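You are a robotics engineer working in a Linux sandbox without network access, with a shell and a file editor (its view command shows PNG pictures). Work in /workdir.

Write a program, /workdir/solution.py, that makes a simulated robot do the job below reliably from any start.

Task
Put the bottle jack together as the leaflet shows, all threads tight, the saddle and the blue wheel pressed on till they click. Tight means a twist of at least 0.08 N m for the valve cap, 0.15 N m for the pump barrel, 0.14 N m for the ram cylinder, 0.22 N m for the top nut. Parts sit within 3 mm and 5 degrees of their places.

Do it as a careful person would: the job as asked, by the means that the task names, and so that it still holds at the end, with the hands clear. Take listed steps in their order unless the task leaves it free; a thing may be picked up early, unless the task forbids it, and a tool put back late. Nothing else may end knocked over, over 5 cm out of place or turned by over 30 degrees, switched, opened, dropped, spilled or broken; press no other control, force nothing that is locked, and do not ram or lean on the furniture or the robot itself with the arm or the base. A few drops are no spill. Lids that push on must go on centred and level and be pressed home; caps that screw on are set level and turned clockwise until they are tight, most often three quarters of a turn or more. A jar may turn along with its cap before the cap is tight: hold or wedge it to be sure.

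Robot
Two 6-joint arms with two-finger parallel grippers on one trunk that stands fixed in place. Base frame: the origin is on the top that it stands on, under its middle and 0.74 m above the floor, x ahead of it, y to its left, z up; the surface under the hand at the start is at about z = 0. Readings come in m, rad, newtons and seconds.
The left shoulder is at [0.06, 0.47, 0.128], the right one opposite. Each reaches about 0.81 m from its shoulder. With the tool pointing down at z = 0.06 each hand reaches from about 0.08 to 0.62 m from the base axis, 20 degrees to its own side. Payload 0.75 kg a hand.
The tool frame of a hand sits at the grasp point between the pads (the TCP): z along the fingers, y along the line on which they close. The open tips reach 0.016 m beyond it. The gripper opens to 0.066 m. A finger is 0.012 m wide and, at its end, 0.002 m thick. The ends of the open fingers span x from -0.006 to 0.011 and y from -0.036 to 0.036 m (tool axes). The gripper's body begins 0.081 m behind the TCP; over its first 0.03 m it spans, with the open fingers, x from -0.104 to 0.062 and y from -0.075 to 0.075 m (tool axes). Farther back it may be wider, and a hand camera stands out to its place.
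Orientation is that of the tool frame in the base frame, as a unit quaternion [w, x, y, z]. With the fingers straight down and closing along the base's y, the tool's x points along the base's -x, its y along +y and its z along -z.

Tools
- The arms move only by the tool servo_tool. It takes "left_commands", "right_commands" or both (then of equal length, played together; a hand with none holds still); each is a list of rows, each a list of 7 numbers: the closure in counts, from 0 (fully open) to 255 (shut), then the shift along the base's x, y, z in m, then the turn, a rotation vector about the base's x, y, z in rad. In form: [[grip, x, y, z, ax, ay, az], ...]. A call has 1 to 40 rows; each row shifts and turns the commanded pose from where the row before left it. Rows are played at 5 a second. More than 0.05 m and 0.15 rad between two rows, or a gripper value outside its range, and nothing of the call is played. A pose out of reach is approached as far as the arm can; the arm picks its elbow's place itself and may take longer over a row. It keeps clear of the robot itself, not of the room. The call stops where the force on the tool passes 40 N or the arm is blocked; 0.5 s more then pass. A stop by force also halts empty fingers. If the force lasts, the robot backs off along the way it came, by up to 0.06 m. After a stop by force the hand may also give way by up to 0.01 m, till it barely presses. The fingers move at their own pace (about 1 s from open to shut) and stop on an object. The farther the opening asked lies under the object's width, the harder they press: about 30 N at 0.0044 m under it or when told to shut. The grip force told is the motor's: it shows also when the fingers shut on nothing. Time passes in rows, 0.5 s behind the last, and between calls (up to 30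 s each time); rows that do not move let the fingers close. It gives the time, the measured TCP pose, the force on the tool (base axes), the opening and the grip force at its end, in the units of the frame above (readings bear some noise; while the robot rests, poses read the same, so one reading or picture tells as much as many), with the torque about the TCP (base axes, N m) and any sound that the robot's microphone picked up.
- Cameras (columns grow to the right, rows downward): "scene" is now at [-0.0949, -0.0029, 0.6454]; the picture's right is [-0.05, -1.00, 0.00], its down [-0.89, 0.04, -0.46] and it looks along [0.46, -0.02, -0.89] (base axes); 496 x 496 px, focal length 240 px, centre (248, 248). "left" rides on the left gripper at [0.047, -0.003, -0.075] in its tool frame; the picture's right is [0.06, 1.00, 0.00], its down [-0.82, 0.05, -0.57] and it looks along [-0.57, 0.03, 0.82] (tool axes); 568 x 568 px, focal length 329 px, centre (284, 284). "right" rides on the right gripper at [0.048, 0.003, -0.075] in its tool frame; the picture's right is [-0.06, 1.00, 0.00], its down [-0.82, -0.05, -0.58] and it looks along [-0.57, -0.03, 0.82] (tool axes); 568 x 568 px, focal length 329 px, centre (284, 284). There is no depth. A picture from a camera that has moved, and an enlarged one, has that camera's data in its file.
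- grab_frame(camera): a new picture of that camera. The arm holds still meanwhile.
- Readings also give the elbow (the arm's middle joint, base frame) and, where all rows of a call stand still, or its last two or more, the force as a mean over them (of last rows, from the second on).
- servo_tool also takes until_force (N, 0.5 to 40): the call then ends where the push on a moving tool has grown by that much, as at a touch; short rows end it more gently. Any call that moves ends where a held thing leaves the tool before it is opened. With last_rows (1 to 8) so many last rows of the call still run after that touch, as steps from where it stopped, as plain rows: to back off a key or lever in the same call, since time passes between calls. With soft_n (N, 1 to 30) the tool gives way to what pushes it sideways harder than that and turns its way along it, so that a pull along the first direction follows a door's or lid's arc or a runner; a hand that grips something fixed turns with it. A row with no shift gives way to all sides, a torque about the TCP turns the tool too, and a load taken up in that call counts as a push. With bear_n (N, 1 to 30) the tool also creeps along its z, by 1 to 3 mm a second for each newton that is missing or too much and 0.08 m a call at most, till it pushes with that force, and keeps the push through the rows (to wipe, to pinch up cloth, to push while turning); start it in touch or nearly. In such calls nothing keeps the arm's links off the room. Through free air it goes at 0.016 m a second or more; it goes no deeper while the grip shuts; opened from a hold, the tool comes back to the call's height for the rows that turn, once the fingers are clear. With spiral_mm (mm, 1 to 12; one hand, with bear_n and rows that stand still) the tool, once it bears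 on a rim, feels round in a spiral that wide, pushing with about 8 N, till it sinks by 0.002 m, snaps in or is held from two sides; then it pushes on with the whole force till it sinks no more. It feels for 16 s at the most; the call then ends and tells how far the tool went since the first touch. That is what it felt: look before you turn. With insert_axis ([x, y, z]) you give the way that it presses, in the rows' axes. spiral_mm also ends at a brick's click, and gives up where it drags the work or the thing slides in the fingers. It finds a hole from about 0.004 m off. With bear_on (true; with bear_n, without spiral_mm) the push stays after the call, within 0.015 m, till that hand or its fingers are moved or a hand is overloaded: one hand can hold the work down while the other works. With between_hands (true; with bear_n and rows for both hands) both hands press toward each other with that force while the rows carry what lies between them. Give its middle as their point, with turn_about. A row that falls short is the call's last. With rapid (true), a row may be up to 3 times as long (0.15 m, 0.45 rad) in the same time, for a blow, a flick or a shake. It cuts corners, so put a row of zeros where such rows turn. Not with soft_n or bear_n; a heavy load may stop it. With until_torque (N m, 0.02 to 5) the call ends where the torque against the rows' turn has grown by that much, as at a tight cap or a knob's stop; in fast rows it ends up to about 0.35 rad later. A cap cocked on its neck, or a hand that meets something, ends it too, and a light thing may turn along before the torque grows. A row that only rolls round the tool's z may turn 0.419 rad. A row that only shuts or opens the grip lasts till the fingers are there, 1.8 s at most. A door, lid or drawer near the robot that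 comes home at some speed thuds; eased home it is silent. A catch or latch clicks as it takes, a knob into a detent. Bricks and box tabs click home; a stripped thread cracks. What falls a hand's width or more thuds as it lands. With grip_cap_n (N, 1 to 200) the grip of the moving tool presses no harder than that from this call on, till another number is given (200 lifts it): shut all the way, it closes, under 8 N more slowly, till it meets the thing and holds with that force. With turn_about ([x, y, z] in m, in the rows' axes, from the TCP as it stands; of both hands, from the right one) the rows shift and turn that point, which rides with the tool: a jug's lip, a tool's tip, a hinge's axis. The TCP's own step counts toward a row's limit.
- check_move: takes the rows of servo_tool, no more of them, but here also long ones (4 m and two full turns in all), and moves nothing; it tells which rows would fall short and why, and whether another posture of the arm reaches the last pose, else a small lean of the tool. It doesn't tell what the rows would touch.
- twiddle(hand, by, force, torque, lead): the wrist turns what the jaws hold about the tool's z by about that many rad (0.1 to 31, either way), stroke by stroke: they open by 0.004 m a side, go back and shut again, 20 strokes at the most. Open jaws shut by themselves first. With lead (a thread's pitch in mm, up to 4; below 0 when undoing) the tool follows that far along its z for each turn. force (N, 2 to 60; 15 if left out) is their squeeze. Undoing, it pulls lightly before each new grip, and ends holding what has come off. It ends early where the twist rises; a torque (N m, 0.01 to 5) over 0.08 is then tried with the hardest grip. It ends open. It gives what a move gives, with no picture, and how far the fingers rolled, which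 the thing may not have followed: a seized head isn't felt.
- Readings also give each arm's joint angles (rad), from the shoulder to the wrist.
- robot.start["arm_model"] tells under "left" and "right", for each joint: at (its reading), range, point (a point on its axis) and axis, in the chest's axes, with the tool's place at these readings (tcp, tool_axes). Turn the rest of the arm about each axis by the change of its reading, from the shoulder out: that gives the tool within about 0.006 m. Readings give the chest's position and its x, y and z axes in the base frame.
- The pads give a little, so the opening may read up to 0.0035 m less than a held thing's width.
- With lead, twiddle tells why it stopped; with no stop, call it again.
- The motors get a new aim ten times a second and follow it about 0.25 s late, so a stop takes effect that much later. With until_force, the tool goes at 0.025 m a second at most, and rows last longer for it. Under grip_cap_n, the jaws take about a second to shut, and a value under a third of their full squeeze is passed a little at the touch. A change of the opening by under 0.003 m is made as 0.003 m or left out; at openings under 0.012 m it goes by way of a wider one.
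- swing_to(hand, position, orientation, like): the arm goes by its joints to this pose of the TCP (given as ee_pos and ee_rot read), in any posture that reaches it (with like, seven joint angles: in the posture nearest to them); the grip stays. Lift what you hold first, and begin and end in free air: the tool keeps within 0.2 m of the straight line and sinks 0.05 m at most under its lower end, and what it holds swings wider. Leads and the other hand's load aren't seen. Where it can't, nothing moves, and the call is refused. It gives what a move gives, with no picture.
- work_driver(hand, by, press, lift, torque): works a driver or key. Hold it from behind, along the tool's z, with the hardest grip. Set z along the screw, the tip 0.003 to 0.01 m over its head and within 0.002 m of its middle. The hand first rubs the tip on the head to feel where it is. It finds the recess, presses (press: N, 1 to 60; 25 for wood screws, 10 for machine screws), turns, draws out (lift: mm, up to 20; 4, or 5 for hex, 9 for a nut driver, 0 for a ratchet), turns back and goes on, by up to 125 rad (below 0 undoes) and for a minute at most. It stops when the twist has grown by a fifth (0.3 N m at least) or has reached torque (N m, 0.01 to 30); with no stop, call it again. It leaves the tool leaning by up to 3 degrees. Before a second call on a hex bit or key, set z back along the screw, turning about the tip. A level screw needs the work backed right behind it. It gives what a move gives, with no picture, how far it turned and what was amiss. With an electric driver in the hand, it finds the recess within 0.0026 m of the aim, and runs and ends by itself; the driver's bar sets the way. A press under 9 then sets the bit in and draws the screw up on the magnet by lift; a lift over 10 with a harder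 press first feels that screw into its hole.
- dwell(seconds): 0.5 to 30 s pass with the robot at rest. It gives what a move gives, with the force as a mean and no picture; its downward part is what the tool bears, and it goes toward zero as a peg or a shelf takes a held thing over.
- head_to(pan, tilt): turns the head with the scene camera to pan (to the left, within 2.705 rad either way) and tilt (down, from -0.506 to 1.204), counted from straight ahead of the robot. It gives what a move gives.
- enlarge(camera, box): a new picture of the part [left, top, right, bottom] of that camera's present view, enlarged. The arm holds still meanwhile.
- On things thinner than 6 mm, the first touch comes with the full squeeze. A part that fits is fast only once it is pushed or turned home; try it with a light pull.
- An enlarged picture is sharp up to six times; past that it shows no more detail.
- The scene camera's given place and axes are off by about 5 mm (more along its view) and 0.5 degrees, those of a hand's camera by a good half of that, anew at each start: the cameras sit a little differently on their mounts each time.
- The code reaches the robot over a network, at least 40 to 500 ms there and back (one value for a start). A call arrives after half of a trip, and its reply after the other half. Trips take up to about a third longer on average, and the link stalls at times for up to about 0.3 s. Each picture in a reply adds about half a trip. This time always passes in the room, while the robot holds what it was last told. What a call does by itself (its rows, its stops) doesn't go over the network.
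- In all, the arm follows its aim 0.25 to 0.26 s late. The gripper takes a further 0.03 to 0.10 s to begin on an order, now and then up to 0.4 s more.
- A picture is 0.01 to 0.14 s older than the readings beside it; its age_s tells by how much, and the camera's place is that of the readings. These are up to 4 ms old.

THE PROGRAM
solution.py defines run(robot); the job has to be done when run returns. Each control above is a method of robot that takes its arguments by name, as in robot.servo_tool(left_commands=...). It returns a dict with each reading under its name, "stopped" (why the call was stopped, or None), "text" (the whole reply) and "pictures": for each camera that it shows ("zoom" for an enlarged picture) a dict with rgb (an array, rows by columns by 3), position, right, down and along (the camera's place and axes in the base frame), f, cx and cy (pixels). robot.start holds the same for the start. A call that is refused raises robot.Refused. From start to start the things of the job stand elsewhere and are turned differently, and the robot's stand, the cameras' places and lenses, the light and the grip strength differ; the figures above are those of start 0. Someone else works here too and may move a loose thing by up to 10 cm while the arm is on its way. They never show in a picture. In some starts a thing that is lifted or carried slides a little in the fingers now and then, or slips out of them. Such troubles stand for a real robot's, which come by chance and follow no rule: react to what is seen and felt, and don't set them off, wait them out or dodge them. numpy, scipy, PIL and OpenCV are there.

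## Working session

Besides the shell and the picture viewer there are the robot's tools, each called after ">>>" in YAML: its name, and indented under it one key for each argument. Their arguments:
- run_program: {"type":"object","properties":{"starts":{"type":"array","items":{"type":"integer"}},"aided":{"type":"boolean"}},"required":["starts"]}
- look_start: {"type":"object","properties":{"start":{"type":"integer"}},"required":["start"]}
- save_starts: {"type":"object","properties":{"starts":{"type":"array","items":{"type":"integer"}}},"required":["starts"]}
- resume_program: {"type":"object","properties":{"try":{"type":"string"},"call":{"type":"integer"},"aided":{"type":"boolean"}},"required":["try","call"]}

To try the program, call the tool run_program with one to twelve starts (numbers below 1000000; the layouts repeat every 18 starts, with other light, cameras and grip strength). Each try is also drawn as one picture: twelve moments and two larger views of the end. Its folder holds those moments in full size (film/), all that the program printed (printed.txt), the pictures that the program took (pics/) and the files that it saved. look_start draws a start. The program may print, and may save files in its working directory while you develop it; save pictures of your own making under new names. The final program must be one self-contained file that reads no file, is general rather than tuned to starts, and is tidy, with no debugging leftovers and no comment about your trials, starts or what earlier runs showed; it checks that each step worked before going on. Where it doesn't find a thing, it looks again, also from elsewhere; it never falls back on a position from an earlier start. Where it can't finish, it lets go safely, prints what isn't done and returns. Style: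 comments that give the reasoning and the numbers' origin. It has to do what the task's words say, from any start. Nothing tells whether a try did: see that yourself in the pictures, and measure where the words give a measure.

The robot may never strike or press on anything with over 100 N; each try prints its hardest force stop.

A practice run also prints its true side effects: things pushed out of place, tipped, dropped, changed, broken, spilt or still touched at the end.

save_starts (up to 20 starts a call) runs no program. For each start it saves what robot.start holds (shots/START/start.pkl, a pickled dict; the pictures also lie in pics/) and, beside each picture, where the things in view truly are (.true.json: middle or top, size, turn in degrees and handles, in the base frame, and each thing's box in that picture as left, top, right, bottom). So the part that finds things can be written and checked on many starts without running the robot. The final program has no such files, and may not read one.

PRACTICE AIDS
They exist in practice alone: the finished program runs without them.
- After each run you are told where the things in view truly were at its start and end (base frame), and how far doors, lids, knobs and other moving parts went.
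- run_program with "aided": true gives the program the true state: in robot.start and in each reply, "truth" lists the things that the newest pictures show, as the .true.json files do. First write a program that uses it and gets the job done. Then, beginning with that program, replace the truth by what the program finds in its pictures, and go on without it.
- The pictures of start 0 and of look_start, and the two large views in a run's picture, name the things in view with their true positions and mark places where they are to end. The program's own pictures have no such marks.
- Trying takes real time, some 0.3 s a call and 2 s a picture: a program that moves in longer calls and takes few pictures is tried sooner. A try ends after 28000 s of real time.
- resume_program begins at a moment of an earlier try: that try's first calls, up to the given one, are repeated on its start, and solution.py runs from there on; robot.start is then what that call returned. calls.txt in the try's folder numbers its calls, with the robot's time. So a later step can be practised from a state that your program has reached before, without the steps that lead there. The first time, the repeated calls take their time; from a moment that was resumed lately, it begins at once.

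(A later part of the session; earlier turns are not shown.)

```bash
cd /workdir/dev; cat m1*.py m2*.py
```

```text
import collections
import contextlib
import functools
import itertools

import cv2
import numpy as np
from scipy.optimize import least_squares, linear_sum_assignment
from scipy.spatial.transform import Rotation

MM = 1e-3
DEG = np.pi / 180
X, Y, Z = np.eye(3)


# ---------------------------------------------------------------- rigid motions

def turn(vector):
    """The rotation matrix of a rotation vector."""
    return cv2.Rodrigues(np.asarray(vector, float).reshape(3, 1))[0]


def turn_of(matrix):
    """The rotation vector of a rotation matrix."""
    return Rotation.from_matrix(matrix[:3, :3]).as_rotvec()


def pose(at=(0, 0, 0), rot=None):
    """A 4 x 4 pose from a place and a rotation (vector or matrix)."""
    T = np.eye(4)
    T[:3, 3] = at
    if rot is not None:
        T[:3, :3] = rot if np.ndim(rot) == 2 else turn(rot)
    return T


def inv(T):
    return pose(-T[:3, :3].T @ T[:3, 3], T[:3, :3].T)


def carry(T, points):
    return np.asarray(points, float) @ T[:3, :3].T + T[:3, 3]


def shifted(T, by):
    """The pose moved along the axes that it is given in."""
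    return pose(T[:3, 3] + by, T[:3, :3])


def nudged(T, step):
    """The pose moved by step[:3] and turned by step[3:], in its own axes."""
    return T @ pose(step[:3], step[3:])


def step_between(A, B):
    """The step that nudges A to B."""
    D = inv(A) @ B
    return np.r_[D[:3, 3], turn_of(D)]


def step_map(frame):
    """The matrix that turns a small step of a body into the step of a frame fixed in it."""
    back = frame[:3, :3].T
    return np.block([[back, back @ np.cross(np.eye(3), frame[:3, 3]).T], [np.zeros((3, 3)), back]])


def unit(v):
    v = np.asarray(v, float)
    return v / np.maximum(np.linalg.norm(v, axis=-1, keepdims=True), 1e-12)


def swing(a, b):
    """The smallest rotation that takes direction a to direction b."""
    axis = np.cross(a, b)
    return turn(unit(axis) * np.arctan2(np.linalg.norm(axis), np.dot(a, b)))


def between(A, B, share):
    """The pose that share of the way from A to B, on a straight line."""
    return pose(A[:3, 3] + share * (B[:3, 3] - A[:3, 3]), A[:3, :3] @ turn(share * turn_of(inv(A) @ B)))


def yaw_of(T):
    return np.arctan2(T[1, 0], T[0, 0])


def wrap(angle):
    return (angle + np.pi) % (2 * np.pi) - np.pi


# ---------------------------------------------------------------- solids

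EDGE_STEP = 1.5 * MM   # spacing of the points that stand for an edge


def line_points(a, b):
    n = int(np.clip(np.linalg.norm(b - a) / EDGE_STEP, 1, 40))
    return a + ((np.arange(n) + 0.5) / n)[:, None] * (b - a), np.tile(unit(b - a), (n, 1))


class Lathe:
    """A turned solid. Its outline is a list of (radius, height) in mm that runs
    outward along the underside, up the outside and inward along the top."""

    def __init__(self, stuff, outline, at=(0, 0, 0), rot=None):
        self.stuff = stuff
        self.T = pose(np.array(at) * MM, rot)
        self.outline = o = np.array(outline, float) * MM
        self.r0, self.z0 = o[:-1].T
        self.dr, self.dz = np.diff(o, axis=0).T
        low, high = o[:, 1].min(), o[:, 1].max()
        self.centre = carry(self.T, [0, 0, (low + high) / 2])
        self.radius = np.hypot(o[:, 0].max(), (high - low) / 2)
        points, tangents = [], []
        for r, z in (o[:-1] if np.allclose(o[0], o[-1]) else o):
            if r > 0:
                n = int(np.clip(2 * np.pi * r / EDGE_STEP, 24, 72))
                c, s = np.cos(np.arange(n) * 2 * np.pi / n), np.sin(np.arange(n) * 2 * np.pi / n)
                points.append(np.c_[r * c, r * s, np.full(n, z)])
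                tangents.append(np.c_[-s, c, np.zeros(n)])
        self.points = carry(self.T, np.vstack(points))
        self.tangents = np.vstack(tangents) @ self.T[:3, :3].T

    def placed(self, T):
        T = T @ self.T
        return Lathe(self.stuff, self.outline / MM, T[:3, 3] / MM, T[:3, :3])

    def edges(self, eye):
        """Its circles, and the lines along which sight from the eye grazes its walls."""
        e = carry(inv(self.T), eye)
        away, side = np.hypot(e[0], e[1]), np.arctan2(e[1], e[0])
        points, tangents = [self.points], [self.tangents]
        for r0, z0, dr, dz in zip(self.r0, self.z0, self.dr, self.dz):
            if dz > 1.4 * MM and abs(r0 + dr / dz * (e[2] - z0)) < away:
                half = np.arccos((r0 + dr / dz * (e[2] - z0)) / away)
                for a in (side - half, side + half):
                    u = np.array([np.cos(a), np.sin(a), 0])
                    p, t = line_points(*carry(self.T, [u * r0 + Z * z0, u * (r0 + dr) + Z * (z0 + dz)]))
                    points.append(p)
                    tangents.append(t)
        return np.vstack(points), np.vstack(tangents)

    def hit(self, eye, rays):
        """How far each ray goes till it meets the solid, and the normal there."""
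        o, d = carry(inv(self.T), eye), rays @ self.T[:3, :3]
        dx, dy, dz = d.T[:, :, None]
        flat = np.abs(self.dz) < 1e-9
        slope = self.dr / np.where(flat, 1, self.dz)
        r_eye = self.r0 + slope * (o[2] - self.z0)
        a = dx * dx + dy * dy - (slope * dz) ** 2
        b = o[0] * dx + o[1] * dy - r_eye * slope * dz
        c = o[0] ** 2 + o[1] ** 2 - r_eye ** 2
        with np.errstate(all="ignore"):
            root = np.sqrt(b * b - a * c)
            t = np.where(flat, (self.z0 - o[2]) / dz, np.stack([(-b - root) / a, (-b + root) / a]))
            share = np.where(flat, (np.hypot(o[0] + t * dx, o[1] + t * dy) - self.r0) / self.dr,
                             (o[2] + t * dz - self.z0) / self.dz)
            t = np.where((share >= 0) & (share <= 1) & (t > 0), t, np.inf).min(axis=0)
        k = t.argmin(axis=1)
        t = t[np.arange(len(t)), k]
        outward = unit((o + np.where(np.isfinite(t), t, 0)[:, None] * d) * [1, 1, 0])
        return t, unit(outward * self.dz[k, None] - Z * self.dr[k, None]) @ self.T[:3, :3].T

    def gaps(self, points):
        """How far points are from the cylinder that holds the solid."""
        p = carry(inv(self.T), points)
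        (_, low), (radius, high) = self.outline.min(axis=0), self.outline.max(axis=0)
        out, up = np.hypot(p[:, 0], p[:, 1]) - radius, np.maximum(low - p[:, 2], p[:, 2] - high)
        return np.where((out > 0) & (up > 0), np.hypot(out, up), np.maximum(out, up))

    def skin(self, spacing):
        """Points all over that cylinder's wall."""
        (_, low), (radius, high) = self.outline.min(axis=0), self.outline.max(axis=0)
        angles = np.linspace(0, 2 * np.pi, max(8, int(2 * np.pi * radius / spacing)), endpoint=False)
        return carry(self.T, [(radius * np.cos(a), radius * np.sin(a), z) for a in angles
                              for z in np.linspace(low, high, int((high - low) / spacing) + 2)])


class Block:
    """A convex solid between two polygons with as many corners each (mm)."""

    def __init__(self, stuff, lower, upper):
        self.stuff = stuff
        lower, upper = np.array(lower, float) * MM, np.array(upper, float) * MM
        self.corners = np.vstack([lower, upper])
        self.centre = self.corners.mean(axis=0)
        self.radius = np.linalg.norm(self.corners - self.centre, axis=1).max()
        after, above = np.roll(lower, -1, axis=0), np.roll(upper, -1, axis=0)
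        walls = unit(np.cross(above - lower, upper - after))
        ends = [unit(np.cross(p[len(p) // 3] - p[0], p[2 * len(p) // 3] - p[0])) for p in (lower, upper)]
        on = np.vstack([(lower + after + upper + above) / 4, lower[:1], upper[:1]])
        normals = np.vstack([walls, ends])
        self.normals = normals * np.sign(np.sum(normals * (on - self.centre), axis=1))[:, None]
        self.offsets = np.sum(self.normals * on, axis=1)
        walls = self.normals[:-2]
        sharp = np.sum(walls * np.roll(walls, 1, axis=0), axis=1) < np.cos(35 * DEG)
        lines = [*zip(lower, after), *zip(upper, above), *zip(lower[sharp], upper[sharp])]
        self.points, self.tangents = map(np.vstack, zip(*(line_points(a, b) for a, b in lines)))

    def placed(self, T):
        return Block(self.stuff, *np.split(carry(T, self.corners) / MM, 2))

    def edges(self, eye):
        return self.points, self.tangents

    def hit(self, eye, rays):
        rate = rays @ self.normals.T
        with np.errstate(all="ignore"):
            t = (self.offsets - self.normals @ eye) / rate
        enter = np.where(rate < 0, t, -np.inf)
        near, far = enter.max(axis=1), np.where(rate >= 0, t, np.inf).min(axis=1)
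        return np.where((near < far) & (near > 0), near, np.inf), self.normals[enter.argmax(axis=1)]

    def gaps(self, points):
        """How far points are from the solid, at least."""
        return (points @ self.normals.T - self.offsets).max(axis=1)

    def skin(self, spacing):
        """Points all over its walls."""
        lower, upper = np.split(self.corners, 2)
        points = []
        for share in np.linspace(0, 1, int(np.linalg.norm(upper - lower, axis=1).max() / spacing) + 2):
            ring = lower + share * (upper - lower)
            points += [np.linspace(a, b, int(np.linalg.norm(b - a) / spacing) + 1, endpoint=False)
                       for a, b in zip(ring, np.roll(ring, -1, axis=0))]
        return np.vstack(points)


def prism(stuff, polygon, z0, z1):
    return Block(stuff, [(x, y, z0) for x, y in polygon], [(x, y, z1) for x, y in polygon])


def box(stuff, x0, x1, y0, y1, z0, z1):
    return prism(stuff, [(x0, y0), (x1, y0), (x1, y1), (x0, y1)], z0, z1)


def rounded(half_x, half_y, radius):
    """A rectangle with round corners."""
    return [(sx * (half_x - radius) + radius * np.cos(a), sy * (half_y - radius) + radius * np.sin(a))
            for k, (sx, sy) in enumerate([(1, 1), (-1, 1), (-1, -1), (1, -1)])
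            for a in (k + np.linspace(0, 1, 5)) * np.pi / 2]


def cast(bodies, rays):
    """What rays from the origin meet first among bodies, a list of (solids, pose):
    the distance, the body's number (-1 for none), the stuff and the normal."""
    far, owner = np.full(len(rays), np.inf), np.full(len(rays), -1)
    stuff, normal = np.zeros(len(rays), int), np.zeros((len(rays), 3))
    for number, (solids, T) in enumerate(bodies):
        eye, local = inv(T)[:3, 3], rays @ T[:3, :3]
        for solid in solids:
            to = solid.centre - eye
            close = np.flatnonzero(to @ to - (local @ to) ** 2 < 1.01 * solid.radius ** 2)
            if len(close):
                t, n = solid.hit(eye, local[close])
                first = t < far[close]
                k = close[first]
                far[k], owner[k], stuff[k], normal[k] = t[first], number, solid.stuff, n[first] @ T[:3, :3].T
    return far, owner, stuff, normal


# ---------------------------------------------------------------- the parts
# All sizes are in mm, measured in enlarged camera pictures. A round part has its own z along its
# axis, pointing away from the place that it goes into, and its origin in the end that goes first.

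TABLE, RED, STEEL, BLACK, BRASS, BLUE, COPPER, PAPER, FINGER = range(9)

PLATE = 18.0
PORTS = [(-67, 29), (-67, -29)]
RING, STUD, WHEEL_STUD = (-27, 0), (65, 0), (55, -33)
PIVOT = (23, 0, 93)
FORK = 14.4   # half the outer width of the fork
RACK = [("seal", (0, 0, 0)), ("seal", (-80, 0, 0)), ("washer", (58, -17, 0))]


def rod(stuff, radius, z0, z1, chamfer=0.0, at=(0, 0, 0), rot=None):
    top = [(radius, z1 - chamfer), (radius - chamfer, z1)] if chamfer else [(radius, z1)]
    return Lathe(stuff, [(0, z0), (radius, z0), *top, (0, z1)], at, rot)


def tube(stuff, inner, outer, z0, z1, at=(0, 0, 0)):
    return Lathe(stuff, [(inner, z0), (outer, z0), (outer, z1), (inner, z1), (inner, z0)], at)


def spot(radius, at, rot=None):
    """A hole, drawn as a dark disc."""
    return Lathe(BLACK, [(radius, 0.05), (0, 0.05)], at, rot)


def base_solids():
    edge, top = rounded(86.7, 46.7, 11.7), rounded(85.7, 45.7, 10.7)
    solids = [prism(RED, edge, 1, PLATE - 1),
              Block(RED, [(*p, PLATE - 1) for p in edge], [(*p, PLATE) for p in top]),
              box(RED, 10.4, 33.6, -FORK, FORK, PLATE, 82.1), box(RED, 10.4, 13.4, -9.1, 9.1, 82.1, 97.4),
              tube(STEEL, 16.45, 21.5, PLATE, 29.2, (*RING, 0)),
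              rod(STEEL, 6.9, PLATE, 30.8, at=(*STUD, 0)), spot(1.8, (*STUD, 30.8)),
              rod(RED, 8, PLATE, 22.3, at=(*WHEEL_STUD, 0)), rod(STEEL, 4, 22.3, 32.7, at=(*WHEEL_STUD, 0))]
    for side, port in zip((1, -1), PORTS):
        solids += [rod(RED, 12.9, PLATE, 23.1, at=(*port, 0)), tube(STEEL, 6.3, 10.35, 23.1, 31.7, (*port, 0)),
                   box(RED, 10.4, 33.6, *sorted((side * 9.1, side * FORK)), 82.1, 101.7),
                   spot(4.2, (PIVOT[0], side * FORK, PIVOT[2]), -side * X * np.pi / 2),
                   spot(4.2, (PIVOT[0], side * 9.1, PIVOT[2]), side * X * np.pi / 2)]
    return solids


def polygon(n, radius):
    return [(radius * np.cos(a), radius * np.sin(a)) for a in np.arange(n) * 2 * np.pi / n]


def hole(radius, at, rot=None):
    """A hole of no sure colour."""
    return Lathe(TABLE, [(radius, 0.05), (0, 0.05)], at, rot)


SHAPE = {
    "base": base_solids(),
    "valve": [rod(BRASS, 6, 0.4, 10.2), rod(BLACK, 6.05, 10.2, 12.2), rod(BRASS, 6, 12.2, 23.6, 1)],
    "cap": [Lathe(STEEL, [(0, 21), (10.6, 21), (10.6, 0), (14.4, 0), (14.4, 23.5), (12.9, 25), (0, 25)])],
    "washer": [tube(COPPER, 7.4, 13.9, 0.2, 2.2)],
    "barrel": [tube(STEEL, 7.2, 12.8, 0.2, 13), tube(STEEL, 5.4, 12.8, 13, 35.8), tube(STEEL, 5.4, 8, 35.8, 40.8)],
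    "seal": [tube(BLACK, 22, 27.25, 0.5, 4.5)],
    "cylinder": [tube(STEEL, 11.6, 16, 0.6, 114.4)],
    "ram": [rod(STEEL, 11, 0, 136.4, 1), rod(STEEL, 6, 136.4, 146, 1)],
    "tank": [tube(RED, 22, 25.45, 0.4, 25), rod(BRASS, 25.45, 25, 59), rod(RED, 25.45, 59, 80), hole(16.6, (0, 0, 80)),
             tube(RED, 16.6, 25.45, 80, 84.5), tube(RED, 16.6, 20.5, 84.5, 89.5)],
    "nut": [tube(STEEL, 16.4, 27.2, 0.2, 3.5), prism(STEEL, polygon(6, 26.7), 3.5, 25.9), spot(11.6, (0, 0, 25.9))],
    "wheel": [rod(BLUE, 12.4, 0, 16.6)],
    "saddle": [rod(BLACK, 15.9, 0, 16, 1.4)],
    "spring": [tube(BLACK, 9, 11.2, 0.4, 19.4)],
    "plunger": [rod(STEEL, 5, 0.3, 35.6), rod(STEEL, 12.4, 35.6, 41.7, 0.8)],
    "lever": [box(BLACK, -8.7, 8.7, -7.9, 7.9, 0, 69), rod(BLACK, 9.4, 69, 107), hole(6.5, (0, 0, 107)),
              hole(4.5, (0, 7.9, 9), -X * np.pi / 2), hole(4.5, (0, -7.9, 9), X * np.pi / 2)],
    "pin": [rod(STEEL, 3.9, 0.3, 34.3), rod(BRASS, 10.3, 34.3, 55.7)],
    "handle": [rod(STEEL, 6, 0.3, 80), rod(RED, 11.25, 80, 163.5, 1.5)],
    # The rack, about its inner seal: the board, two rails under each seal, the washer's peg and a socket.
    "rack": [box(TABLE, -112, 117, -40, 40, 0, 6), *(box(TABLE, x - 3, x + 3, -35, 35, 6, 16) for x in (-93, -67, -13, 13)),
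             rod(TABLE, 10, 6, 16, at=(58, -17, 0)), rod(TABLE, 5, 16, 23, at=(58, -17, 0)), rod(TABLE, 11, 6, 32, at=(100, 22, 0))],
    # An A3 sheet on a stand that leans back by 30 degrees.
    "leaflet": [Block(PAPER, [(0, -210, 0), (150, -210, 0), (150, 210, 0), (0, 210, 0)],
                      [(148, -210, 257), (152, -210, 257), (152, 210, 257), (148, 210, 257)])],
}


def lying(length, radius, other=None):
    """How a round part lies, with its middle over the origin and its z along x. With other, it
    rests on that radius at its own origin and on the first one at its far end."""
    other = radius if other is None else other
    slope = np.arctan2(radius - other, length)
    return pose((-length / 2 * MM, 0, other * MM), Y * (np.pi / 2 - slope))


def standing(height=0.0):
    return pose((0, 0, height * MM))


def overturned(length):
    return pose((0, 0, length * MM), X * np.pi)


# The ways in which each kind rests, each with the turn after which it looks the same (0: any).
# The first is how it is laid out for the job; the others occur after a fall.
FULL, HALF = 2 * np.pi, np.pi
RESTS = {
    "base": [(standing(), FULL)],
    "valve": [(standing(), 0), (lying(24, 6), HALF)],
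    "cap": [(standing(), 0), (lying(25, 14), FULL), (overturned(25), 0)],
    "washer": [(standing(16), 0), (standing(), 0)],
    "barrel": [(lying(41, 12.6), FULL), (standing(), 0), (overturned(41), 0)],
    "seal": [(standing(16), 0), (standing(), 0)],
    "cylinder": [(lying(115, 15.6), HALF), (standing(), 0)],
    "ram": [(standing(), 0), (lying(146, 11), FULL)],
    "tank": [(standing(), 0), (lying(90, 25), FULL), (overturned(90), 0)],
    "nut": [(standing(), FULL / 6), (overturned(26), FULL / 6)],
    "wheel": [(standing(), 0), (lying(16.6, 12), FULL), (overturned(16.6), 0)],
    "saddle": [(standing(), 0), (lying(16, 15.5), FULL), (overturned(16), 0)],
    "spring": [(standing(), 0), (lying(20, 11), HALF)],
    "plunger": [(standing(), 0), (lying(36, 12.4, 5), FULL), (overturned(42), 0)],
    "lever": [(lying(107, 9.2), FULL)],
    "pin": [(lying(56, 9.8), FULL), (overturned(56), 0)],
    "handle": [(lying(165, 11), FULL)],
}
# The parts whose ends look alike, with their lengths.
EITHER_WAY = {"spring": 20, "seal": 5, "washer": 2.4, "valve": 24, "cylinder": 115}


@functools.lru_cache(64)
def finger_solids(width):
    """Both fingers at an opening (mm), in the tool's axes. Each row: z, back and front x, inner and outer y from the
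    half opening. The inner faces draw apart behind the tips, so the fingers pinch with their ends."""
    sections = [(16.6, -1.7, 8.4, 0, 1.3), (-30, -18, 17.5, 4.5, 22.5), (-44, -25, 27, 5.9, 27),
                (-52, -27, 28.5, 6.7, 28), (-75, -21, 21, 7, 28)]
    solids = []
    for side in (1, -1):
        rings = [[(x, side * (width / 2 + y), z) for x, y in ((x0, y0), (x1, y0), (x1, y1), (x0, y1))]
                 for z, x0, x1, y0, y1 in sections]
        solids += [Block(FINGER, a, b) for a, b in zip(rings, rings[1:])]
    return solids


# The gripper's body, its camera, the bracket across from that, and the wrist, in the tool's axes.
PALM = [box(FINGER, -22, 22, -78, 78, -95, -72), box(FINGER, -35, 35, -75, 75, -115, -95),
        box(FINGER, 35, 62, -22, 22, -115, -70), box(FINGER, -115, -35, -32, 32, -130, -90),
        box(FINGER, -38, 38, -38, 38, -165, -115)]
```

```bash
cd /workdir/dev; cat m3*.py m4*.py
```

```text
# ---------------------------------------------------------------- pictures and edges

class Picture:
    """One picture. T is the camera's pose, with x to the right, y down and z along the view."""

    def __init__(self, shot):
        self.raw = shot["rgb"]  # DEV
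        self.rgb = cv2.GaussianBlur(shot["rgb"].astype(np.float32), (0, 0), 0.7)
        self.f, self.centre = shot["f"], np.array([shot["cx"], shot["cy"]]) - 0.5
        axes = Rotation.from_matrix(np.c_[shot["right"], shot["down"], shot["along"]])
        self.T = pose(shot["position"], axes.as_matrix())
        self.size = np.array(self.rgb.shape[1::-1])
        self.hues, self.level = None, 100   # the pixels' classes and the table's brightness, once worked out

    def pixels(self, points):
        """Where points, given in the camera's axes, are in the picture."""
        return points[..., :2] / np.maximum(points[..., 2:], 1e-3) * self.f + self.centre

    def rays(self, pixels):
        flat = (np.asarray(pixels, float) - self.centre) / self.f
        return unit(np.concatenate([flat, np.ones(flat.shape[:-1] + (1,))], axis=-1))

    def inside(self, pixels, margin=3):
        return np.all((pixels > margin) & (pixels < self.size - 1 - margin), axis=-1)

    def colours(self, pixels):
        pixels = pixels.astype(np.float32)
        return cv2.remap(self.rgb, pixels[..., 0], pixels[..., 1], cv2.INTER_LINEAR,
                         borderMode=cv2.BORDER_REPLICATE)


class Outline:
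    """The edges of one body that the camera should see, given what hides it."""

    def __init__(self, pic, solids, T, others=()):
        points, tangents = map(np.vstack, zip(*(s.edges(inv(T)[:3, 3]) for s in solids)))
        seen = carry(T, points)
        at = pic.pixels(seen)
        along = pic.pixels(seen + 0.1 * MM * tangents @ T[:3, :3].T) - at
        # An edge that points at the camera has no direction in the picture.
        keep = np.flatnonzero(pic.inside(at) & (seen[:, 2] > 0.02)
                              & (np.linalg.norm(along, axis=1) > 0.2 * 0.1 * MM * pic.f / seen[:, 2]))
        at, normal = at[keep], unit(along[keep])[:, ::-1] * [1, -1]
        depth = np.linalg.norm(seen[keep], axis=1)
        aside = normal * (0.25 * MM * pic.f / depth)[:, None]
        bodies = [(solids, T), *others]
        (far0, own0, stuff0, n0), (far1, own1, stuff1, n1) = (
            cast(bodies, pic.rays(at + s * aside)) for s in (-1, 1))
        free0, free1 = far0 > depth - 2.5 * MM, far1 > depth - 2.5 * MM
        # Beside the outline of a round wall, the body itself comes well before the edge.
        visible = ((own0 == 0) & (free1 | free0 & (own1 == 0))) | ((own1 == 0) & free0)
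        with np.errstate(invalid="ignore"):
            gap = np.abs(far0 - far1) > 3 * MM
        unlike = stuff0 != stuff1
        crease = np.sum(n0 * n1, axis=1) < np.cos(25 * DEG)
        use = visible & (unlike | gap | crease)
        self.index, self.points, self.normal = keep[use], points[keep[use]], normal[use]
        self.sides = np.c_[stuff0, stuff1][use]
        # Faces of one stuff differ by shading alone, which is less sure than a change of stuff.
        self.weight = np.where(unlike, 1.0, np.where(gap, 0.6, 0.35))[use]


def contrast(pic, outline, at, reach):
    """How much of an edge there is at each step across the outline, within reach pixels.
    Shadows change brightness but hardly the hue, so a change of hue counts more."""
    steps = np.arange(-reach - 1, reach + 2)
    across = at[:, None] + steps[:, None] * outline.normal[:, None]
    along = (outline.normal[:, ::-1] * [1, -1])[:, None]
    rgb = sum(pic.colours(across + k * along) for k in (-1.2, 0, 1.2)) / 3
    change = (rgb[:, 2:] - rgb[:, :-2]) / 2
    mean = cv2.blur(rgb, (7, 1))[:, 1:-1]
    level = np.linalg.norm(mean, axis=2) + 25
    bright = np.sum(change * unit(mean), axis=2)
    hue = change - bright[..., None] * unit(mean)
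    strength = np.sqrt(bright ** 2 + 6 * np.sum(hue ** 2, axis=2)) / level
    # Where red paint meets anything else, the redness must change the right way.
    sign = (outline.sides[:, 1] == RED).astype(float) - (outline.sides[:, 0] == RED)
    redder = 4 * (hue[..., 0] - hue[..., 1]) * sign[:, None] / level
    return np.where(sign[:, None] != 0, np.clip(np.minimum(strength, redder), 0, None), strength)


def nearest_edges(strength, spread):
    """For each row the offset of the best edge, favouring near ones, and how sure it is."""
    reach = strength.shape[1] // 2
    left, mid, right = strength[:, :-2], strength[:, 1:-1], strength[:, 2:]
    steps = np.arange(1 - reach, reach)
    sure = mid / (mid + 0.04)
    merit = np.where((mid > left) & (mid >= right), sure * np.exp(-0.5 * (steps / spread) ** 2), 0)
    k = np.arange(len(mid)), merit.argmax(axis=1)
    fine = 0.5 * (left[k] - right[k]) / np.minimum(left[k] - 2 * mid[k] + right[k], -1e-9)
    return steps[k[1]] + np.clip(fine, -0.5, 0.5), np.where(merit[k] > 0, sure[k], 0) ** 2


def fit(pic, solids, T, doubt, others=(), reach=6, prior=None, axes=np.eye(4)):
    """Fit a body's pose in the camera's axes to the edges in the picture. doubt holds the standard
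    deviations of its prior pose along and about axes, a frame given in its own. Gives the pose, the
    share of the outline that lies on edges, and the 6 x 6 information that the picture gave."""
    prior = T if prior is None else prior
    change = step_map(axes)
    stiff = change.T @ np.diag(1 / np.square(doubt)) @ change
    info, share = np.zeros((6, 6)), 0.0
    for n, spread in enumerate(np.geomspace(max(reach / 2, 1.5), 1.5, 6)):
        if n % 3 == 0:
            outline = Outline(pic, solids, T, others)
            if len(outline.points) < 12:
                return T, 0.0, info
        at = pic.pixels(carry(T, outline.points))
        offset, sure = nearest_edges(contrast(pic, outline, at, int(2 * spread) + 2), spread)
        goal = np.sum(at * outline.normal, axis=1) + offset
        for _ in range(3):
            seen = carry(T, outline.points)
            miss = goal - np.sum(pic.pixels(seen) * outline.normal, axis=1)
            lever = np.c_[outline.normal, -np.sum(outline.normal * seen[:, :2], axis=1) / seen[:, 2]]
            lever = (lever * pic.f / seen[:, 2:]) @ T[:3, :3]
            J = np.c_[lever, np.cross(outline.points, lever)]
            # Neighbouring points err alike, so each counts as if it were unsure by 1.3 pixels and 0.3 mm.
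            unsure = 1.3 ** 2 + (0.3 * MM * pic.f / seen[:, 2]) ** 2
            w = outline.weight * sure / (1 + (miss / (0.55 * spread)) ** 2) ** 2 / unsure
            info = (J.T * w) @ J
            T = nudged(T, np.linalg.solve(info + stiff, (J.T * w) @ miss + stiff @ step_between(T, prior)))
        share = np.sum(outline.weight * np.sqrt(sure) * (np.abs(miss) < 1.3)) / np.sum(outline.weight)
    return T, share, info


def mosaic(shots):
    """One picture from enlarged parts of the same view."""
    cx, cy = max(s["cx"] for s in shots), max(s["cy"] for s in shots)
    corners = [(round(cx - s["cx"]), round(cy - s["cy"])) for s in shots]
    h, w = shots[0]["rgb"].shape[:2]
    rgb = np.zeros((max(y for _, y in corners) + h, max(x for x, _ in corners) + w, 3), np.uint8)
    for (x, y), shot in zip(corners, shots):
        rgb[y:y + h, x:x + w] = shot["rgb"]
    return Picture({**shots[0], "rgb": rgb, "cx": cx, "cy": cy})


# ---------------------------------------------------------------- finding things by colour

GREY, MIRROR, HIDDEN = STEEL, 9, 10   # what a pixel is to look like, beside the stuffs above
MAIN_HUE = {"base": RED, "tank": RED, "handle": RED, "valve": BRASS, "pin": BRASS, "washer": COPPER,
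            "wheel": BLUE}


def hues(pic):
    """Each pixel's class by its hue against the table's. Shadows shift the two logarithms by under
    0.1; grey things lie 0.3 toward blue, brass 0.5 from it, and red paint 0.8 toward red. Shadows
    leave the table half of its brightness, so what has but a fifth is a black part."""
    if pic.hues is None:
        rgb = cv2.GaussianBlur(pic.rgb, (0, 0), 0.8) + 6
        red, blue = np.log(rgb[..., 0] / rgb[..., 1]), np.log(rgb[..., 2] / rgb[..., 1])
        r, b, lit = red[::3, ::3], blue[::3, ::3], rgb[::3, ::3, 1] > 35
        tan = lit & (r > -0.05) & (r < 0.45) & (b < -0.12) & (b > -0.85) & (r - b > 0.22)
        if tan.sum() > 200:
            red, blue = red - np.median(r[tan]), blue - np.median(b[tan])
            pic.level = np.median(pic.rgb[::3, ::3, 1][tan])
        label = np.full(red.shape, TABLE, np.uint8)
        label[(blue - 0.5 * red > 0.17) | (pic.rgb[..., 1] < 0.2 * pic.level)] = GREY
        label[blue < -0.3] = BRASS
        label[(red > 0.25) & (blue < 0.05 - 0.15 * red) & (red > -0.8 * blue)] = COPPER
        label[(red > 0.4) & (blue >= 0.05 - 0.15 * red)] = RED
        label[(red > 0.05) & (blue > 0.27)] = RED   # paint with a sheen on it
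        label[blue - red > 1.0] = BLUE
        pic.hues = label
    return pic.hues


def looks(pic, stuff, rays, normal):
    """The class that a surface shows. Bright steel shows the grey room only where it mirrors
    something above the horizon; elsewhere it takes on the colour of what lies around it."""
    rising = (rays - 2 * np.sum(rays * normal, axis=1)[:, None] * normal) @ pic.T[2, :3] > 0.1
    look = np.where(np.isin(stuff, (BLACK, PAPER, FINGER)), GREY, stuff)
    return np.where((stuff == STEEL) & ~rising, MIRROR, look)


class Stencil:
    """The classes that a body should show, on every step-th pixel of a box around it."""

    def __init__(self, pic, solids, T, others=()):
        seen = carry(T, np.vstack([s.points[::3] for s in solids]))
        at = pic.pixels(seen)
        self.step = max(1, int(np.sqrt(np.prod(np.ptp(at, axis=0))) / 28))
        rim = max(2, int(3 * MM * pic.f / seen[:, 2].mean() / self.step))
        self.corner = np.maximum(at.min(axis=0) // self.step - rim - 1, -40).astype(int)
        end = np.minimum(at.max(axis=0) // self.step + rim + 2, pic.size // self.step + 40).astype(int)
        end = np.maximum(end, self.corner + 1)
        grid = np.stack(np.meshgrid(*map(np.arange, self.corner, end)), axis=-1) * self.step
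        rays = pic.rays(grid.reshape(-1, 2))
        _, owner, stuff, normal = cast([(solids, T), *others], rays)
        self.look = np.where(owner > 0, HIDDEN, looks(pic, stuff, rays, normal)).reshape(grid.shape[:2])
        self.body = (owner == 0).reshape(grid.shape[:2])
        grown = cv2.dilate(self.body.astype(np.uint8), np.ones((2 * rim + 1,) * 2, np.uint8)) > 0
        self.rim = grown & (owner < 0).reshape(grid.shape[:2])

    def brightness(self, pic):
        """How bright the body's grey faces are against the table."""
        rows, columns = np.nonzero(self.body & (self.look == GREY))
        pixels = (np.c_[columns, rows] + self.corner) * self.step
        return np.median(pic.colours(pixels[None])[..., 1]) / pic.level if len(rows) else 0

    def scores(self, label, reach):
        """For each shift within reach steps: the share of the body that shows its colour, less the
        share of its surroundings that shows one of its colours too."""
        small = label[::self.step, ::self.step]
        pad = reach + 42
        small = cv2.copyMakeBorder(small, pad, pad, pad, pad, cv2.BORDER_CONSTANT, value=HIDDEN)
        (x, y), (h, w) = self.corner + pad - reach, self.look.shape
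        window = small[y:y + h + 2 * reach, x:x + w + 2 * reach]
        sure = self.body & (self.look != MIRROR) & (self.look != TABLE)
        total = np.zeros((2 * reach + 1,) * 2, np.float32)
        if sure.sum() < 8 or window.shape != (h + 2 * reach, w + 2 * reach):
            return total

        def part(shows, mask):
            return cv2.matchTemplate(shows.astype(np.float32), mask.astype(np.float32), cv2.TM_CCORR)

        # What lies outside the picture counts neither way, as long as half of the body is inside.
        cut = np.any(window == HIDDEN)
        body, rim = (np.maximum(part(window != HIDDEN, mask), mask.sum() / 2 + 1) if cut else mask.sum() + 1
                     for mask in (sure, self.rim))
        for hue in np.unique(self.look[sure]):
            share = np.mean(self.look[sure] == hue)
            shows = (window == hue) | ((window == COPPER) & (hue == RED))   # red that mirrors the table
            total += part(shows, sure & (self.look == hue)) / body - min(1, 3 * share) * part(shows, self.rim) / rim
        return total


def on_plane(pic, pixel, height):
    """The place at that height which a pixel shows."""
    ray = pic.rays(pixel) @ pic.T[:3, :3].T
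    return pic.T[:3, 3] + ray * (height - pic.T[2, 3]) / np.minimum(ray[..., 2:], -0.05)


def middle(solids):
    points = np.vstack([s.points for s in solids])
    return (points.min(axis=0) + points.max(axis=0)) / 2


def best_shift(pic, solids, T, reach, others=()):
    """The pixel, within reach of where the middle of a body is expected, at which its colours are
    best shown, and the score there. T is in the camera's axes."""
    stencil = Stencil(pic, solids, T, others)
    steps = int(reach / stencil.step) + 1
    scores = stencil.scores(hues(pic), steps)
    row, column = np.unravel_index(scores.argmax(), scores.shape)
    return scores[row, column], pic.pixels(carry(T, middle(solids))) + (np.array([column, row]) - steps) * stencil.step


def match(pic, solids, T, reach, others=()):
    """Slide a body over the table, by up to reach pixels, to where its colours are. Gives the
    score and the pose; T is in the base frame."""
    score, pixel = best_shift(pic, solids, inv(pic.T) @ T, reach, others)
    centre = carry(T, middle(solids))
    return score, shifted(T, on_plane(pic, pixel, centre[2]) - centre)


def spun(solids, T, angle):
    """The pose of a body that is turned on the spot."""
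    centre = carry(T, middle(solids))
    return pose(centre, Z * angle) @ pose(-centre) @ T


def settle(pic, solids, T, reach, others=()):
    """Fit a body that rests on the table to the picture, within reach pixels: first by its colours, as gleams
    and shadows have edges too. Gives a score of up to 1, and the pose, in which it rests as it did."""
    score, T = match(pic, solids, T, reach, others)
    half = np.abs(carry(pose(rot=T[:3, :3]), np.vstack([s.points for s in solids]) - middle(solids))[:, :2]).max()
    for step in (0.003 / half, -0.003 / half, 0.0015 / half, -0.0015 / half) if abs(T[2, 2]) < 0.5 or half > 0.04 else ():
        for _ in range(5):
            trial = match(pic, solids, spun(solids, T, step), 4, others)
            if trial[0] <= score:
                break
            score, T = trial
    centre = carry(T, middle(solids))
    frame, found = pose(centre), inv(pic.T) @ T
    for reach in (max(6, 2.5 * MM * pic.f / np.linalg.norm(centre - pic.T[:3, 3])), 4):
        found, share, _ = fit(pic, solids, found, [3 * MM, 3 * MM, 0.3 * MM, 0.002, 0.002, 0.1], others, reach,
                              inv(pic.T) @ T, inv(T) @ frame)
    colour = Stencil(pic, solids, found, others).scores(hues(pic), 0)[0, 0]
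    moved = pic.T @ found @ inv(T) @ frame
    level = pose([*moved[:2, 3], centre[2]], Z * yaw_of(moved)) @ inv(frame) @ T
    return (colour + min(share / 0.75, 1)) / 2, level


def patches(pic, hue, free):
    """The patches of one class where free allows, as (middle pixel, half size in pixels, area in m^2)."""
    mask = cv2.morphologyEx(((hues(pic) == hue) & free).astype(np.uint8), cv2.MORPH_OPEN, np.ones((2, 2)))
    mask = cv2.morphologyEx(mask, cv2.MORPH_CLOSE, np.ones((5, 5)))
    _, _, stats, centres = cv2.connectedComponentsWithStats(mask)
    found = []
    for (x, y, w, h, area), centre in zip(stats[1:], centres[1:]):
        scale = np.linalg.norm(on_plane(pic, centre, 0.015) - pic.T[:3, 3]) / pic.f
        if area * scale ** 2 > 50 * MM ** 2:
            found.append((centre, max(w, h) / 2, area * scale ** 2))
    return found


def sightings(pic, solids, hue, rests, free, others=()):
    """Where in the picture a body could be that shows mostly that hue, as a list of (score, pose)."""
    marked = [s for s in solids if s.stuff == hue] or solids
    found = []
    for pixel, half, area in patches(pic, hue, free):
        for rest, period in rests:
            centre = carry(rest, middle(marked))
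            if hue == GREY and rest[2, 2] > 0.9:
                centre[2] = carry(rest, 2 * middle(solids) * Z)[2]
            length = np.ptp(carry(rest, np.vstack([s.points for s in solids]))[:, :2], axis=0).max()
            trials = []
            for yaw in np.arange(0, period, max(6 * DEG, min(20 * DEG, 0.018 / length))) if period else [0]:
                T = pose(on_plane(pic, pixel, centre[2]), Z * yaw) @ pose(-centre) @ rest
                if not trials:
                    shown = Stencil(pic, solids, inv(pic.T) @ T)
                    scale = np.linalg.norm(carry(T, middle(marked)) - pic.T[:3, 3]) / pic.f * shown.step
                    if area < 0.3 * np.sum(shown.look == hue) * scale ** 2:
                        break
                trials.append(match(pic, solids, T, half + 4))
            trials.sort(key=lambda trial: -trial[0])
            kept = []
            for score, T in trials:
                if score > max(0.35, trials[0][0] - 0.15) and all(np.linalg.norm(turn_of(inv(T) @ K)) > 0.5 for K in kept):
                    kept.append(T)
            for T in kept[:3]:
                score, T = settle(pic, solids, T, 4, others)
                # Black parts have a third of the table's brightness at most, steel ones over a half.
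                if hue == GREY and (Stencil(pic, solids, inv(pic.T) @ T).brightness(pic) < 0.44) != (solids[0].stuff == BLACK):
                    score -= 0.25
                found.append((score, T))
    return sorted(found, key=lambda sighting: -sighting[0])


def find_leaflet(pic):
    """The leaflet's foot is a straight notch in the table as seen from above: paper behind it,
    table before it and beside its ends."""
    cell = 4 * MM
    xs, ys = np.arange(0.25, 0.8, cell), np.arange(-0.6, 0.6, cell)
    grid = np.stack([*np.meshgrid(xs, ys, indexing="ij"), np.zeros((len(xs), len(ys)))], axis=-1)
    notch = np.zeros((20, 131), np.float32)
    notch[:5, 13:-13], notch[5:10, 13:-13] = 1 / 525, -1 / 525
    notch[10:, :13] = notch[10:, -13:] = 1 / 260
    notch[10:, 13:26] = notch[10:, -26:-13] = -1 / 260
    best = (-np.inf, None)
    for yaw in np.arange(-15, 15.1, 1) * DEG:
        at = pic.pixels(carry(inv(pic.T) @ pose(rot=Z * yaw), grid)).astype(np.float32)
        table = cv2.remap((hues(pic) == TABLE).astype(np.float32), at[..., 0], at[..., 1], cv2.INTER_LINEAR)
        scores = cv2.matchTemplate(table, notch, cv2.TM_CCORR) / 2
        i, j = np.unravel_index(scores.argmax(), scores.shape)
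        if scores[i, j] > best[0]:
            best = scores[i, j], pose(rot=Z * yaw) @ pose((xs[i + 5] - cell / 2, ys[j + 65], 0))
    return best[1]


def open_table(pic, bodies=()):
    """The pixels that show the table and are not covered by one of the bodies."""
    step = 4
    grid = np.stack(np.meshgrid(*(np.arange(0, n + step, step) for n in pic.size)), axis=-1)
    x, y, _ = np.moveaxis(on_plane(pic, grid, 0), -1, 0)
    free = (x > -0.1) & (x < 0.8) & (np.abs(y) < 0.64)
    owner = cast([(solids, inv(pic.T) @ T) for solids, T in bodies], pic.rays(grid[free]))[1]
    free[free] = owner < 0
    free = cv2.erode(free.astype(np.uint8), np.ones((3, 3)), borderValue=1)
    free = np.kron(free, np.ones((step, step), np.uint8))[2:pic.size[1] + 2, 2:pic.size[0] + 2] > 0
    return free & (cv2.erode(pic.rgb.max(axis=2), np.ones((7, 7))) > 0)   # a mosaic has empty corners
```

```bash
cd /workdir/dev; cat m5*.py m6*.py
```

```text
# ---------------------------------------------------------------- the arms
# Lengths and ranges are those of robot.start["arm_model"]. Angles about a link's own length count
# the same way round for both arms here; the left arm reads them with the other sign.

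SHOULDER = {"left": pose((0.06, 0.47, 0.128)), "right": pose((0.06, -0.47, 0.128))}
UPPER_ARM, FOREARM, HAND = np.array([0.06, 0, 0.3]), 0.3, 0.1997
CRANK = np.arctan2(UPPER_ARM[0], UPPER_ARM[2])
# The ranges less what the joints may be misread by. Elbow and wrist also stay clear of being
# straight, where a small step of the tool would take a large one of the joints.
LOWEST = np.array([-2.9, -1.7, CRANK + 0.4, -2.9, 0.3, -2.9])
HIGHEST = np.array([2.9, 1.12, 2.9, 2.9, 2.08, 2.9])
DOWN = turn(Y * np.pi)   # the tool's axes when it points straight down


def links(shoulder, q):
    """The elbow, the wrist and the tool's pose at these joint angles."""
    upper = shoulder[:3, :3] @ turn(Z * q[0]) @ turn(Y * q[1])
    lower = upper @ turn(Y * q[2])
    tool = lower @ turn(Z * q[3]) @ turn(Y * q[4]) @ turn(Z * q[5])
    elbow = shoulder[:3, 3] + upper @ UPPER_ARM
    wrist = elbow + lower[:, 2] * FOREARM
    return elbow, wrist, pose(wrist + tool[:, 2] * HAND, tool)


def tool_at(shoulder, q):
    return links(shoulder, q)[2]


def joints_for(shoulder, T):
    """The joint angles for a pose of the tool, with the elbow up. Out of reach, the elbow is straight."""
    T = inv(shoulder) @ T
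    x, y, z = T[:3, 3] - T[:3, 2] * HAND
    upper = np.linalg.norm(UPPER_ARM)
    bend = np.arccos(np.clip((x * x + y * y + z * z - upper ** 2 - FOREARM ** 2) / (2 * upper * FOREARM), -1, 1))
    lift = np.arctan2(np.hypot(x, y), z) - np.arctan2(FOREARM * np.sin(bend), upper + FOREARM * np.cos(bend))
    waist = np.arctan2(y, x)
    R = (turn(Z * waist) @ turn(Y * (lift + bend))).T @ T[:3, :3]
    return np.array([waist, lift - CRANK, bend + CRANK, np.arctan2(R[1, 2], R[0, 2]),
                     np.arccos(np.clip(R[2, 2], -1, 1)), np.arctan2(R[2, 1], -R[2, 0])])


def leeway(q):
    """How far the joints are from their bounds; negative beyond them."""
    return min(np.min(q - LOWEST), np.min(HIGHEST - q))


def row_between(A, B):
    return np.r_[B[:3, 3] - A[:3, 3], turn_of(B[:3, :3] @ A[:3, :3].T)]


OPEN = 66 * MM
STILL = np.zeros(6)
# By how much its aim must lead a joint before it slides, from small steps to and fro.
STICTION = np.array([3.5, 12, 9, 2.5, 4.5, 2.5]) * 1e-3


class Trouble(Exception):
    """A step went otherwise than it should."""


class Arm:
    """One arm. Its joints are misread by constant offsets, and both it and its camera are mounted a little
    otherwise than told; once that is known, q and T are its true angles and the tool's true pose."""

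    def __init__(self, robot, side):
        self.robot, self.side = robot, side
        self.shoulder, self.offsets = SHOULDER[side], np.zeros(6)
        self.lead = np.zeros(6)   # how far each joint's aim is from where it would rest without friction
        self.closure = 0
        self.load = None          # the thing in the fingers, and its pose in the tool's axes
        self.push = np.zeros(3)   # the force that the hand was last told to bear with
        self.clicks = 0
        self.note(robot.start)
        self.told_mount = inv(self.T) @ Picture(robot.start["pictures"][side]).T
        self.mount = self.told_mount

    def note(self, reply):
        w, *xyz = reply[self.side + "_ee_rot"]
        self.read = joints_for(SHOULDER[self.side], pose(reply[self.side + "_ee_pos"], Rotation.from_quat([*xyz, w]).as_matrix()))
        self.width = reply[self.side + "_width"]
        self.force = np.array(reply.get(self.side + "_mean force", reply[self.side + "_force"]))
        self.clicks += any(sound in reply.get("text", "") for sound in ("snap", "click"))
        return reply

    @property
    def q(self):
        return self.read + self.offsets

    @property
    def T(self):
        return tool_at(self.shoulder, self.q)

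    def joints(self, T):
        return joints_for(self.shoulder, T)

    def as_read(self, q):
        return tool_at(SHOULDER[self.side], q - self.offsets)

    def look(self):
        """A picture from the hand's camera, with the camera's true pose. The joints creep on after a
        move and a picture is older than its readings, so the arm first comes to rest."""
        self.play([STILL] * 2)
        pic = Picture(self.robot.grab_frame(camera=self.side)["pictures"][self.side])
        self.read = pic.read = joints_for(SHOULDER[self.side], pic.T @ inv(self.told_mount))
        pic.T = self.T @ self.mount
        return pic

    def in_view(self, load=True):
        """The fingers and what they hold, as bodies in the camera's axes."""
        bodies = [(finger_solids(round(self.width / MM)), inv(self.mount))]
        if load and self.load:
            bodies.append((SHAPE[self.load[0].kind], inv(self.mount) @ self.load[1]))
        return bodies

    def play(self, steps, **options):
        """Play rows of shifts and turns, in as many calls as it takes."""
        rows = [[int(self.closure), *map(float, step)] for step in steps]
        for first in range(0, len(rows), 40):
            reply = self.note(self.robot.servo_tool(**{self.side + "_commands": rows[first:first + 40]}, **options))
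            if self.load and self.closure == 255 and self.width < MM:
                (thing, held), self.load = self.load, None
                thing.T = self.T @ held
                raise Trouble("the %s slipped out of the fingers" % thing.kind)
            if reply["stopped"] and "spiral_mm" not in options:
                raise Trouble("the %s arm was %s" % (self.side, reply["stopped"]))
        return reply

    def follow(self, way, speed=0.03, **options):
        """Go by a list of joint angles, starting and ending gently. speed is in m a row; the tool
        turns by 4 rad for each m of that, which keeps under the 0.15 rad that a row may have. A nearly
        straight elbow goes slowly, as its friction reads as a large force then."""
        way = np.array([self.q, *way])
        fine = np.vstack([np.linspace(a, b, int(np.abs(b - a).max() / 0.02) + 1, endpoint=False)
                          for a, b in zip(way, way[1:])] + [way[-1]])
        poses = [self.as_read(q) for q in fine]
        steps = np.array([row_between(a, b) for a, b in zip(poses, poses[1:])])
        elbow = np.abs(np.diff(fine[:, 2])) * 0.35 / np.maximum(fine[1:, 2] - CRANK, 0.4) ** 2
        lengths = [np.linalg.norm(steps[:, :3], axis=1), np.linalg.norm(steps[:, 3:], axis=1) / 4, elbow]
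        done = np.r_[0, np.cumsum(np.max(lengths, axis=0) + 1e-9)]
        count = int(done[-1] / speed) + 1
        pace = np.convolve(np.ones(count), np.ones(min(count, 3)))
        marks = np.r_[0, np.cumsum(pace)] / pace.sum() * done[-1]
        stops = np.array([np.interp(marks, done, joint) for joint in fine.T]).T
        poses = [self.as_read(q) for q in stops]
        steps = [row_between(a, b) for a, b in zip(poses, poses[1:])]
        reply = self.play(steps, **options)
        for change in np.diff(stops, axis=0):
            self.lead = np.clip(self.lead + change, -STICTION, STICTION)
        return reply

    def line_to(self, T, speed=0.015):
        """Take the tool straight to a pose."""
        start = self.T
        count = int(max(np.linalg.norm((T - start)[:3, 3]) / 0.005, np.linalg.norm(turn_of(inv(start) @ T)) / 0.1)) + 1
        return self.follow([self.joints(between(start, T, k / count)) for k in range(count + 1)], speed)

    def step_to(self, T, **options):
        """One short step to a pose, aiming each joint that is to move ahead by its stiction."""
        change = self.joints(T) - self.q
        lead = 0.8 * STICTION * np.clip(change / 0.004, -1, 1)
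        aim, before = change + lead - self.lead, self.read
        row = row_between(self.as_read(self.q), self.as_read(self.q + aim))
        count = int(max(np.linalg.norm(row[:3]) / 0.015, np.linalg.norm(row[3:]) / 0.08)) + 1
        reply = self.play([row / count] * count, **options)
        self.lead = np.clip(self.lead + aim - (self.read - before), -STICTION, STICTION)
        return reply

    def settle_at(self, T, within=1.0 * MM, point=(0, 0, 0.015), tries=6):
        """Step toward a pose until a point that rides with the tool is where it should be."""
        for _ in range(tries):
            if self.off(T, point) < within:
                return True
            self.step_to(T)
        return self.off(T, point) < within

    def off(self, T, point):
        """How far the tool is from a pose; a degree counts like a millimetre."""
        return max(np.linalg.norm(carry(self.T, point) - carry(T, point)),
                   np.linalg.norm(turn_of(inv(T) @ self.T)) * MM / DEG)

    def open_to(self, width):
        """Set the opening for the rows to come."""
        self.closure = round(255 * np.clip(1 - width / OPEN, 0, 1))

    def grip(self, width, **options):
        self.open_to(width)
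        return self.play([STILL], **options)


# ---------------------------------------------------------------- keeping clear

def link_solid(a, b, radius):
    length = np.linalg.norm(b - a)
    return rod(FINGER, radius, -30, length / MM + 30, at=a / MM, rot=swing(Z, (b - a) / length))


def arm_bodies(arm):
    elbow, wrist, T = links(arm.shoulder, arm.q)
    return [(PALM + finger_solids(round(arm.width / MM)), T),
            ([link_solid(arm.shoulder[:3, 3], elbow, 60), link_solid(elbow, wrist, 40)], np.eye(4))]


# The mast with its foot, and the arms' pedestals.
STAND = [rod(FINGER, 50, 0, 55), box(FINGER, -200, 32, -32, 32, 0, 700),
         *(rod(FINGER, radius, 0, top, at=(60, y, 0)) for y in (470, -470) for radius, top in ((103, 20), (76, 100), (66, 170)))]


@functools.lru_cache(64)
def hand_skin(width):
    """Points on the hand in the tool's axes, each with the room that it wants beyond that of the tips."""
    points = np.vstack([s.skin((3.5 if k % 4 == 0 else 8) * MM) for k, s in enumerate(finger_solids(width))]
                       + [s.skin(12 * MM) for s in PALM])
    return points, np.interp(points[:, 2], [-0.08, 0.0], [4 * MM, 0])


class Room:
    """What an arm must keep clear of: the table, the robot's stand and a list of bodies."""

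    def __init__(self, arm, bodies):
        self.shoulder = arm.shoulder
        self.solids = [(solid, inv(T)) for solids, T in [(STAND, np.eye(4)), *bodies] for solid in solids]
        self.centres = np.array([carry(inv(back), solid.centre) for solid, back in self.solids])
        self.radii = np.array([solid.radius for solid, _ in self.solids])

    def gap(self, points, wants=0.0, enough=0.04, table=True):
        """The least distance of points from anything, less what each wants; at most enough."""
        wants = np.broadcast_to(wants, len(points))
        least = min(enough, np.min(points[:, 2] - wants)) if table else enough
        low, high = (points - wants[:, None]).min(axis=0), (points + wants[:, None]).max(axis=0)
        away = np.linalg.norm(self.centres - np.clip(self.centres, low, high), axis=1) - self.radii
        for k in np.argsort(away):
            if away[k] > max(least, 0):
                break
            solid, back = self.solids[k]
            least = min(least, np.min(solid.gaps(carry(back, points)) - wants))
        return least

    def clearance(self, q, width, load=None, enough=0.04, tips=True):
        """How much room the arm has at these joint angles. load holds points that ride with the tool."""
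        elbow, wrist, T = links(self.shoulder, q)
        points, wants = hand_skin(round(width / MM))
        if not tips:
            points, wants = points[points[:, 2] < 0], wants[points[:, 2] < 0]
        points = carry(T, points)
        least = self.gap(points, wants, enough)
        least = self.gap(np.linspace(elbow, wrist, 8), 0.045, least)
        if load is not None:
            least = self.gap(carry(T, load), 0, least)
        # With the wrist bent far, the bracket on the hand can meet the arm's own forearm.
        # That needs no margin, so its gap counts tenfold.
        back = unit(elbow - wrist)
        nearest = wrist + np.maximum((points - wrist) @ back, 0.105)[:, None] * back
        least = min(least, 10 * (np.linalg.norm(points - nearest, axis=1).min() - 0.045))
        return least

    def way(self, start, goal, width, load=None, margin=0.025):
        """Joint angles that lead from start to goal through free air, or None. Two trees of free
        steps grow toward each other from the ends. Near an end that has less room than the margin,
        so much less is asked."""
        ends = [(q, min(self.clearance(q, width, load), margin) - 1.5 * MM) for q in (start, goal)]
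        # How far the hand gets by a radian of each joint, roughly.
        lever = np.array([0.5, 0.5, 0.4, 0.2, 0.25, 0.1])

        def free(a, b):
            count = int(np.linalg.norm((b - a) * lever) / 0.012) + 1
            for k in sorted(range(1, count + 1), key=lambda k: -(k & -k)):
                q = a + (b - a) * k / count
                need = min(margin, *(room + 0.15 * np.linalg.norm((q - end) * lever) for end, room in ends))
                if self.clearance(q, width, load, need) < need:
                    return False
            return True

        if free(start, goal):
            return [goal]
        chance = np.random.default_rng(0)
        trees = [[(start, None)], [(goal, None)]]
        for n in range(600):
            mine, other = trees[n % 2], trees[1 - n % 2]
            centre = between(tool_at(self.shoulder, mine[0][0]), tool_at(self.shoulder, other[0][0]), chance.random() ** 2)
            spread = 0.03 + n * 0.0004
            q = joints_for(self.shoulder, shifted(centre, chance.normal(size=3) * spread + Z * 2 * spread))
            q = np.clip(q + chance.normal(size=6) * spread * [0, 1, 1, 2, 4, 4], LOWEST, HIGHEST)
            nodes = [min(tree, key=lambda node: np.linalg.norm((node[0] - q) * lever)) for tree in (mine, other)]
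            if free(nodes[0][0], q):
                mine.append((q, nodes[0]))
                if free(nodes[1][0], q):
                    way = [q]
                    for node in nodes:
                        way.reverse()
                        while node:
                            way.append(node[0])
                            node = node[1]
                    return self.shortened(way if n % 2 == 0 else way[::-1], free)[1:]
        return None

    @staticmethod
    def shortened(way, free):
        """Cut the corners of a way where there is room."""
        for _ in range(2):
            way = [p for a, b in zip(way, way[1:]) for p in (a, (a + b) / 2)] + [way[-1]]
            short, k = [way[0]], 0
            while k < len(way) - 1:
                k = next((j for j in range(len(way) - 1, k + 1, -1) if free(way[k], way[j])), k + 1)
                short.append(way[k])
            way = short
        return way
```

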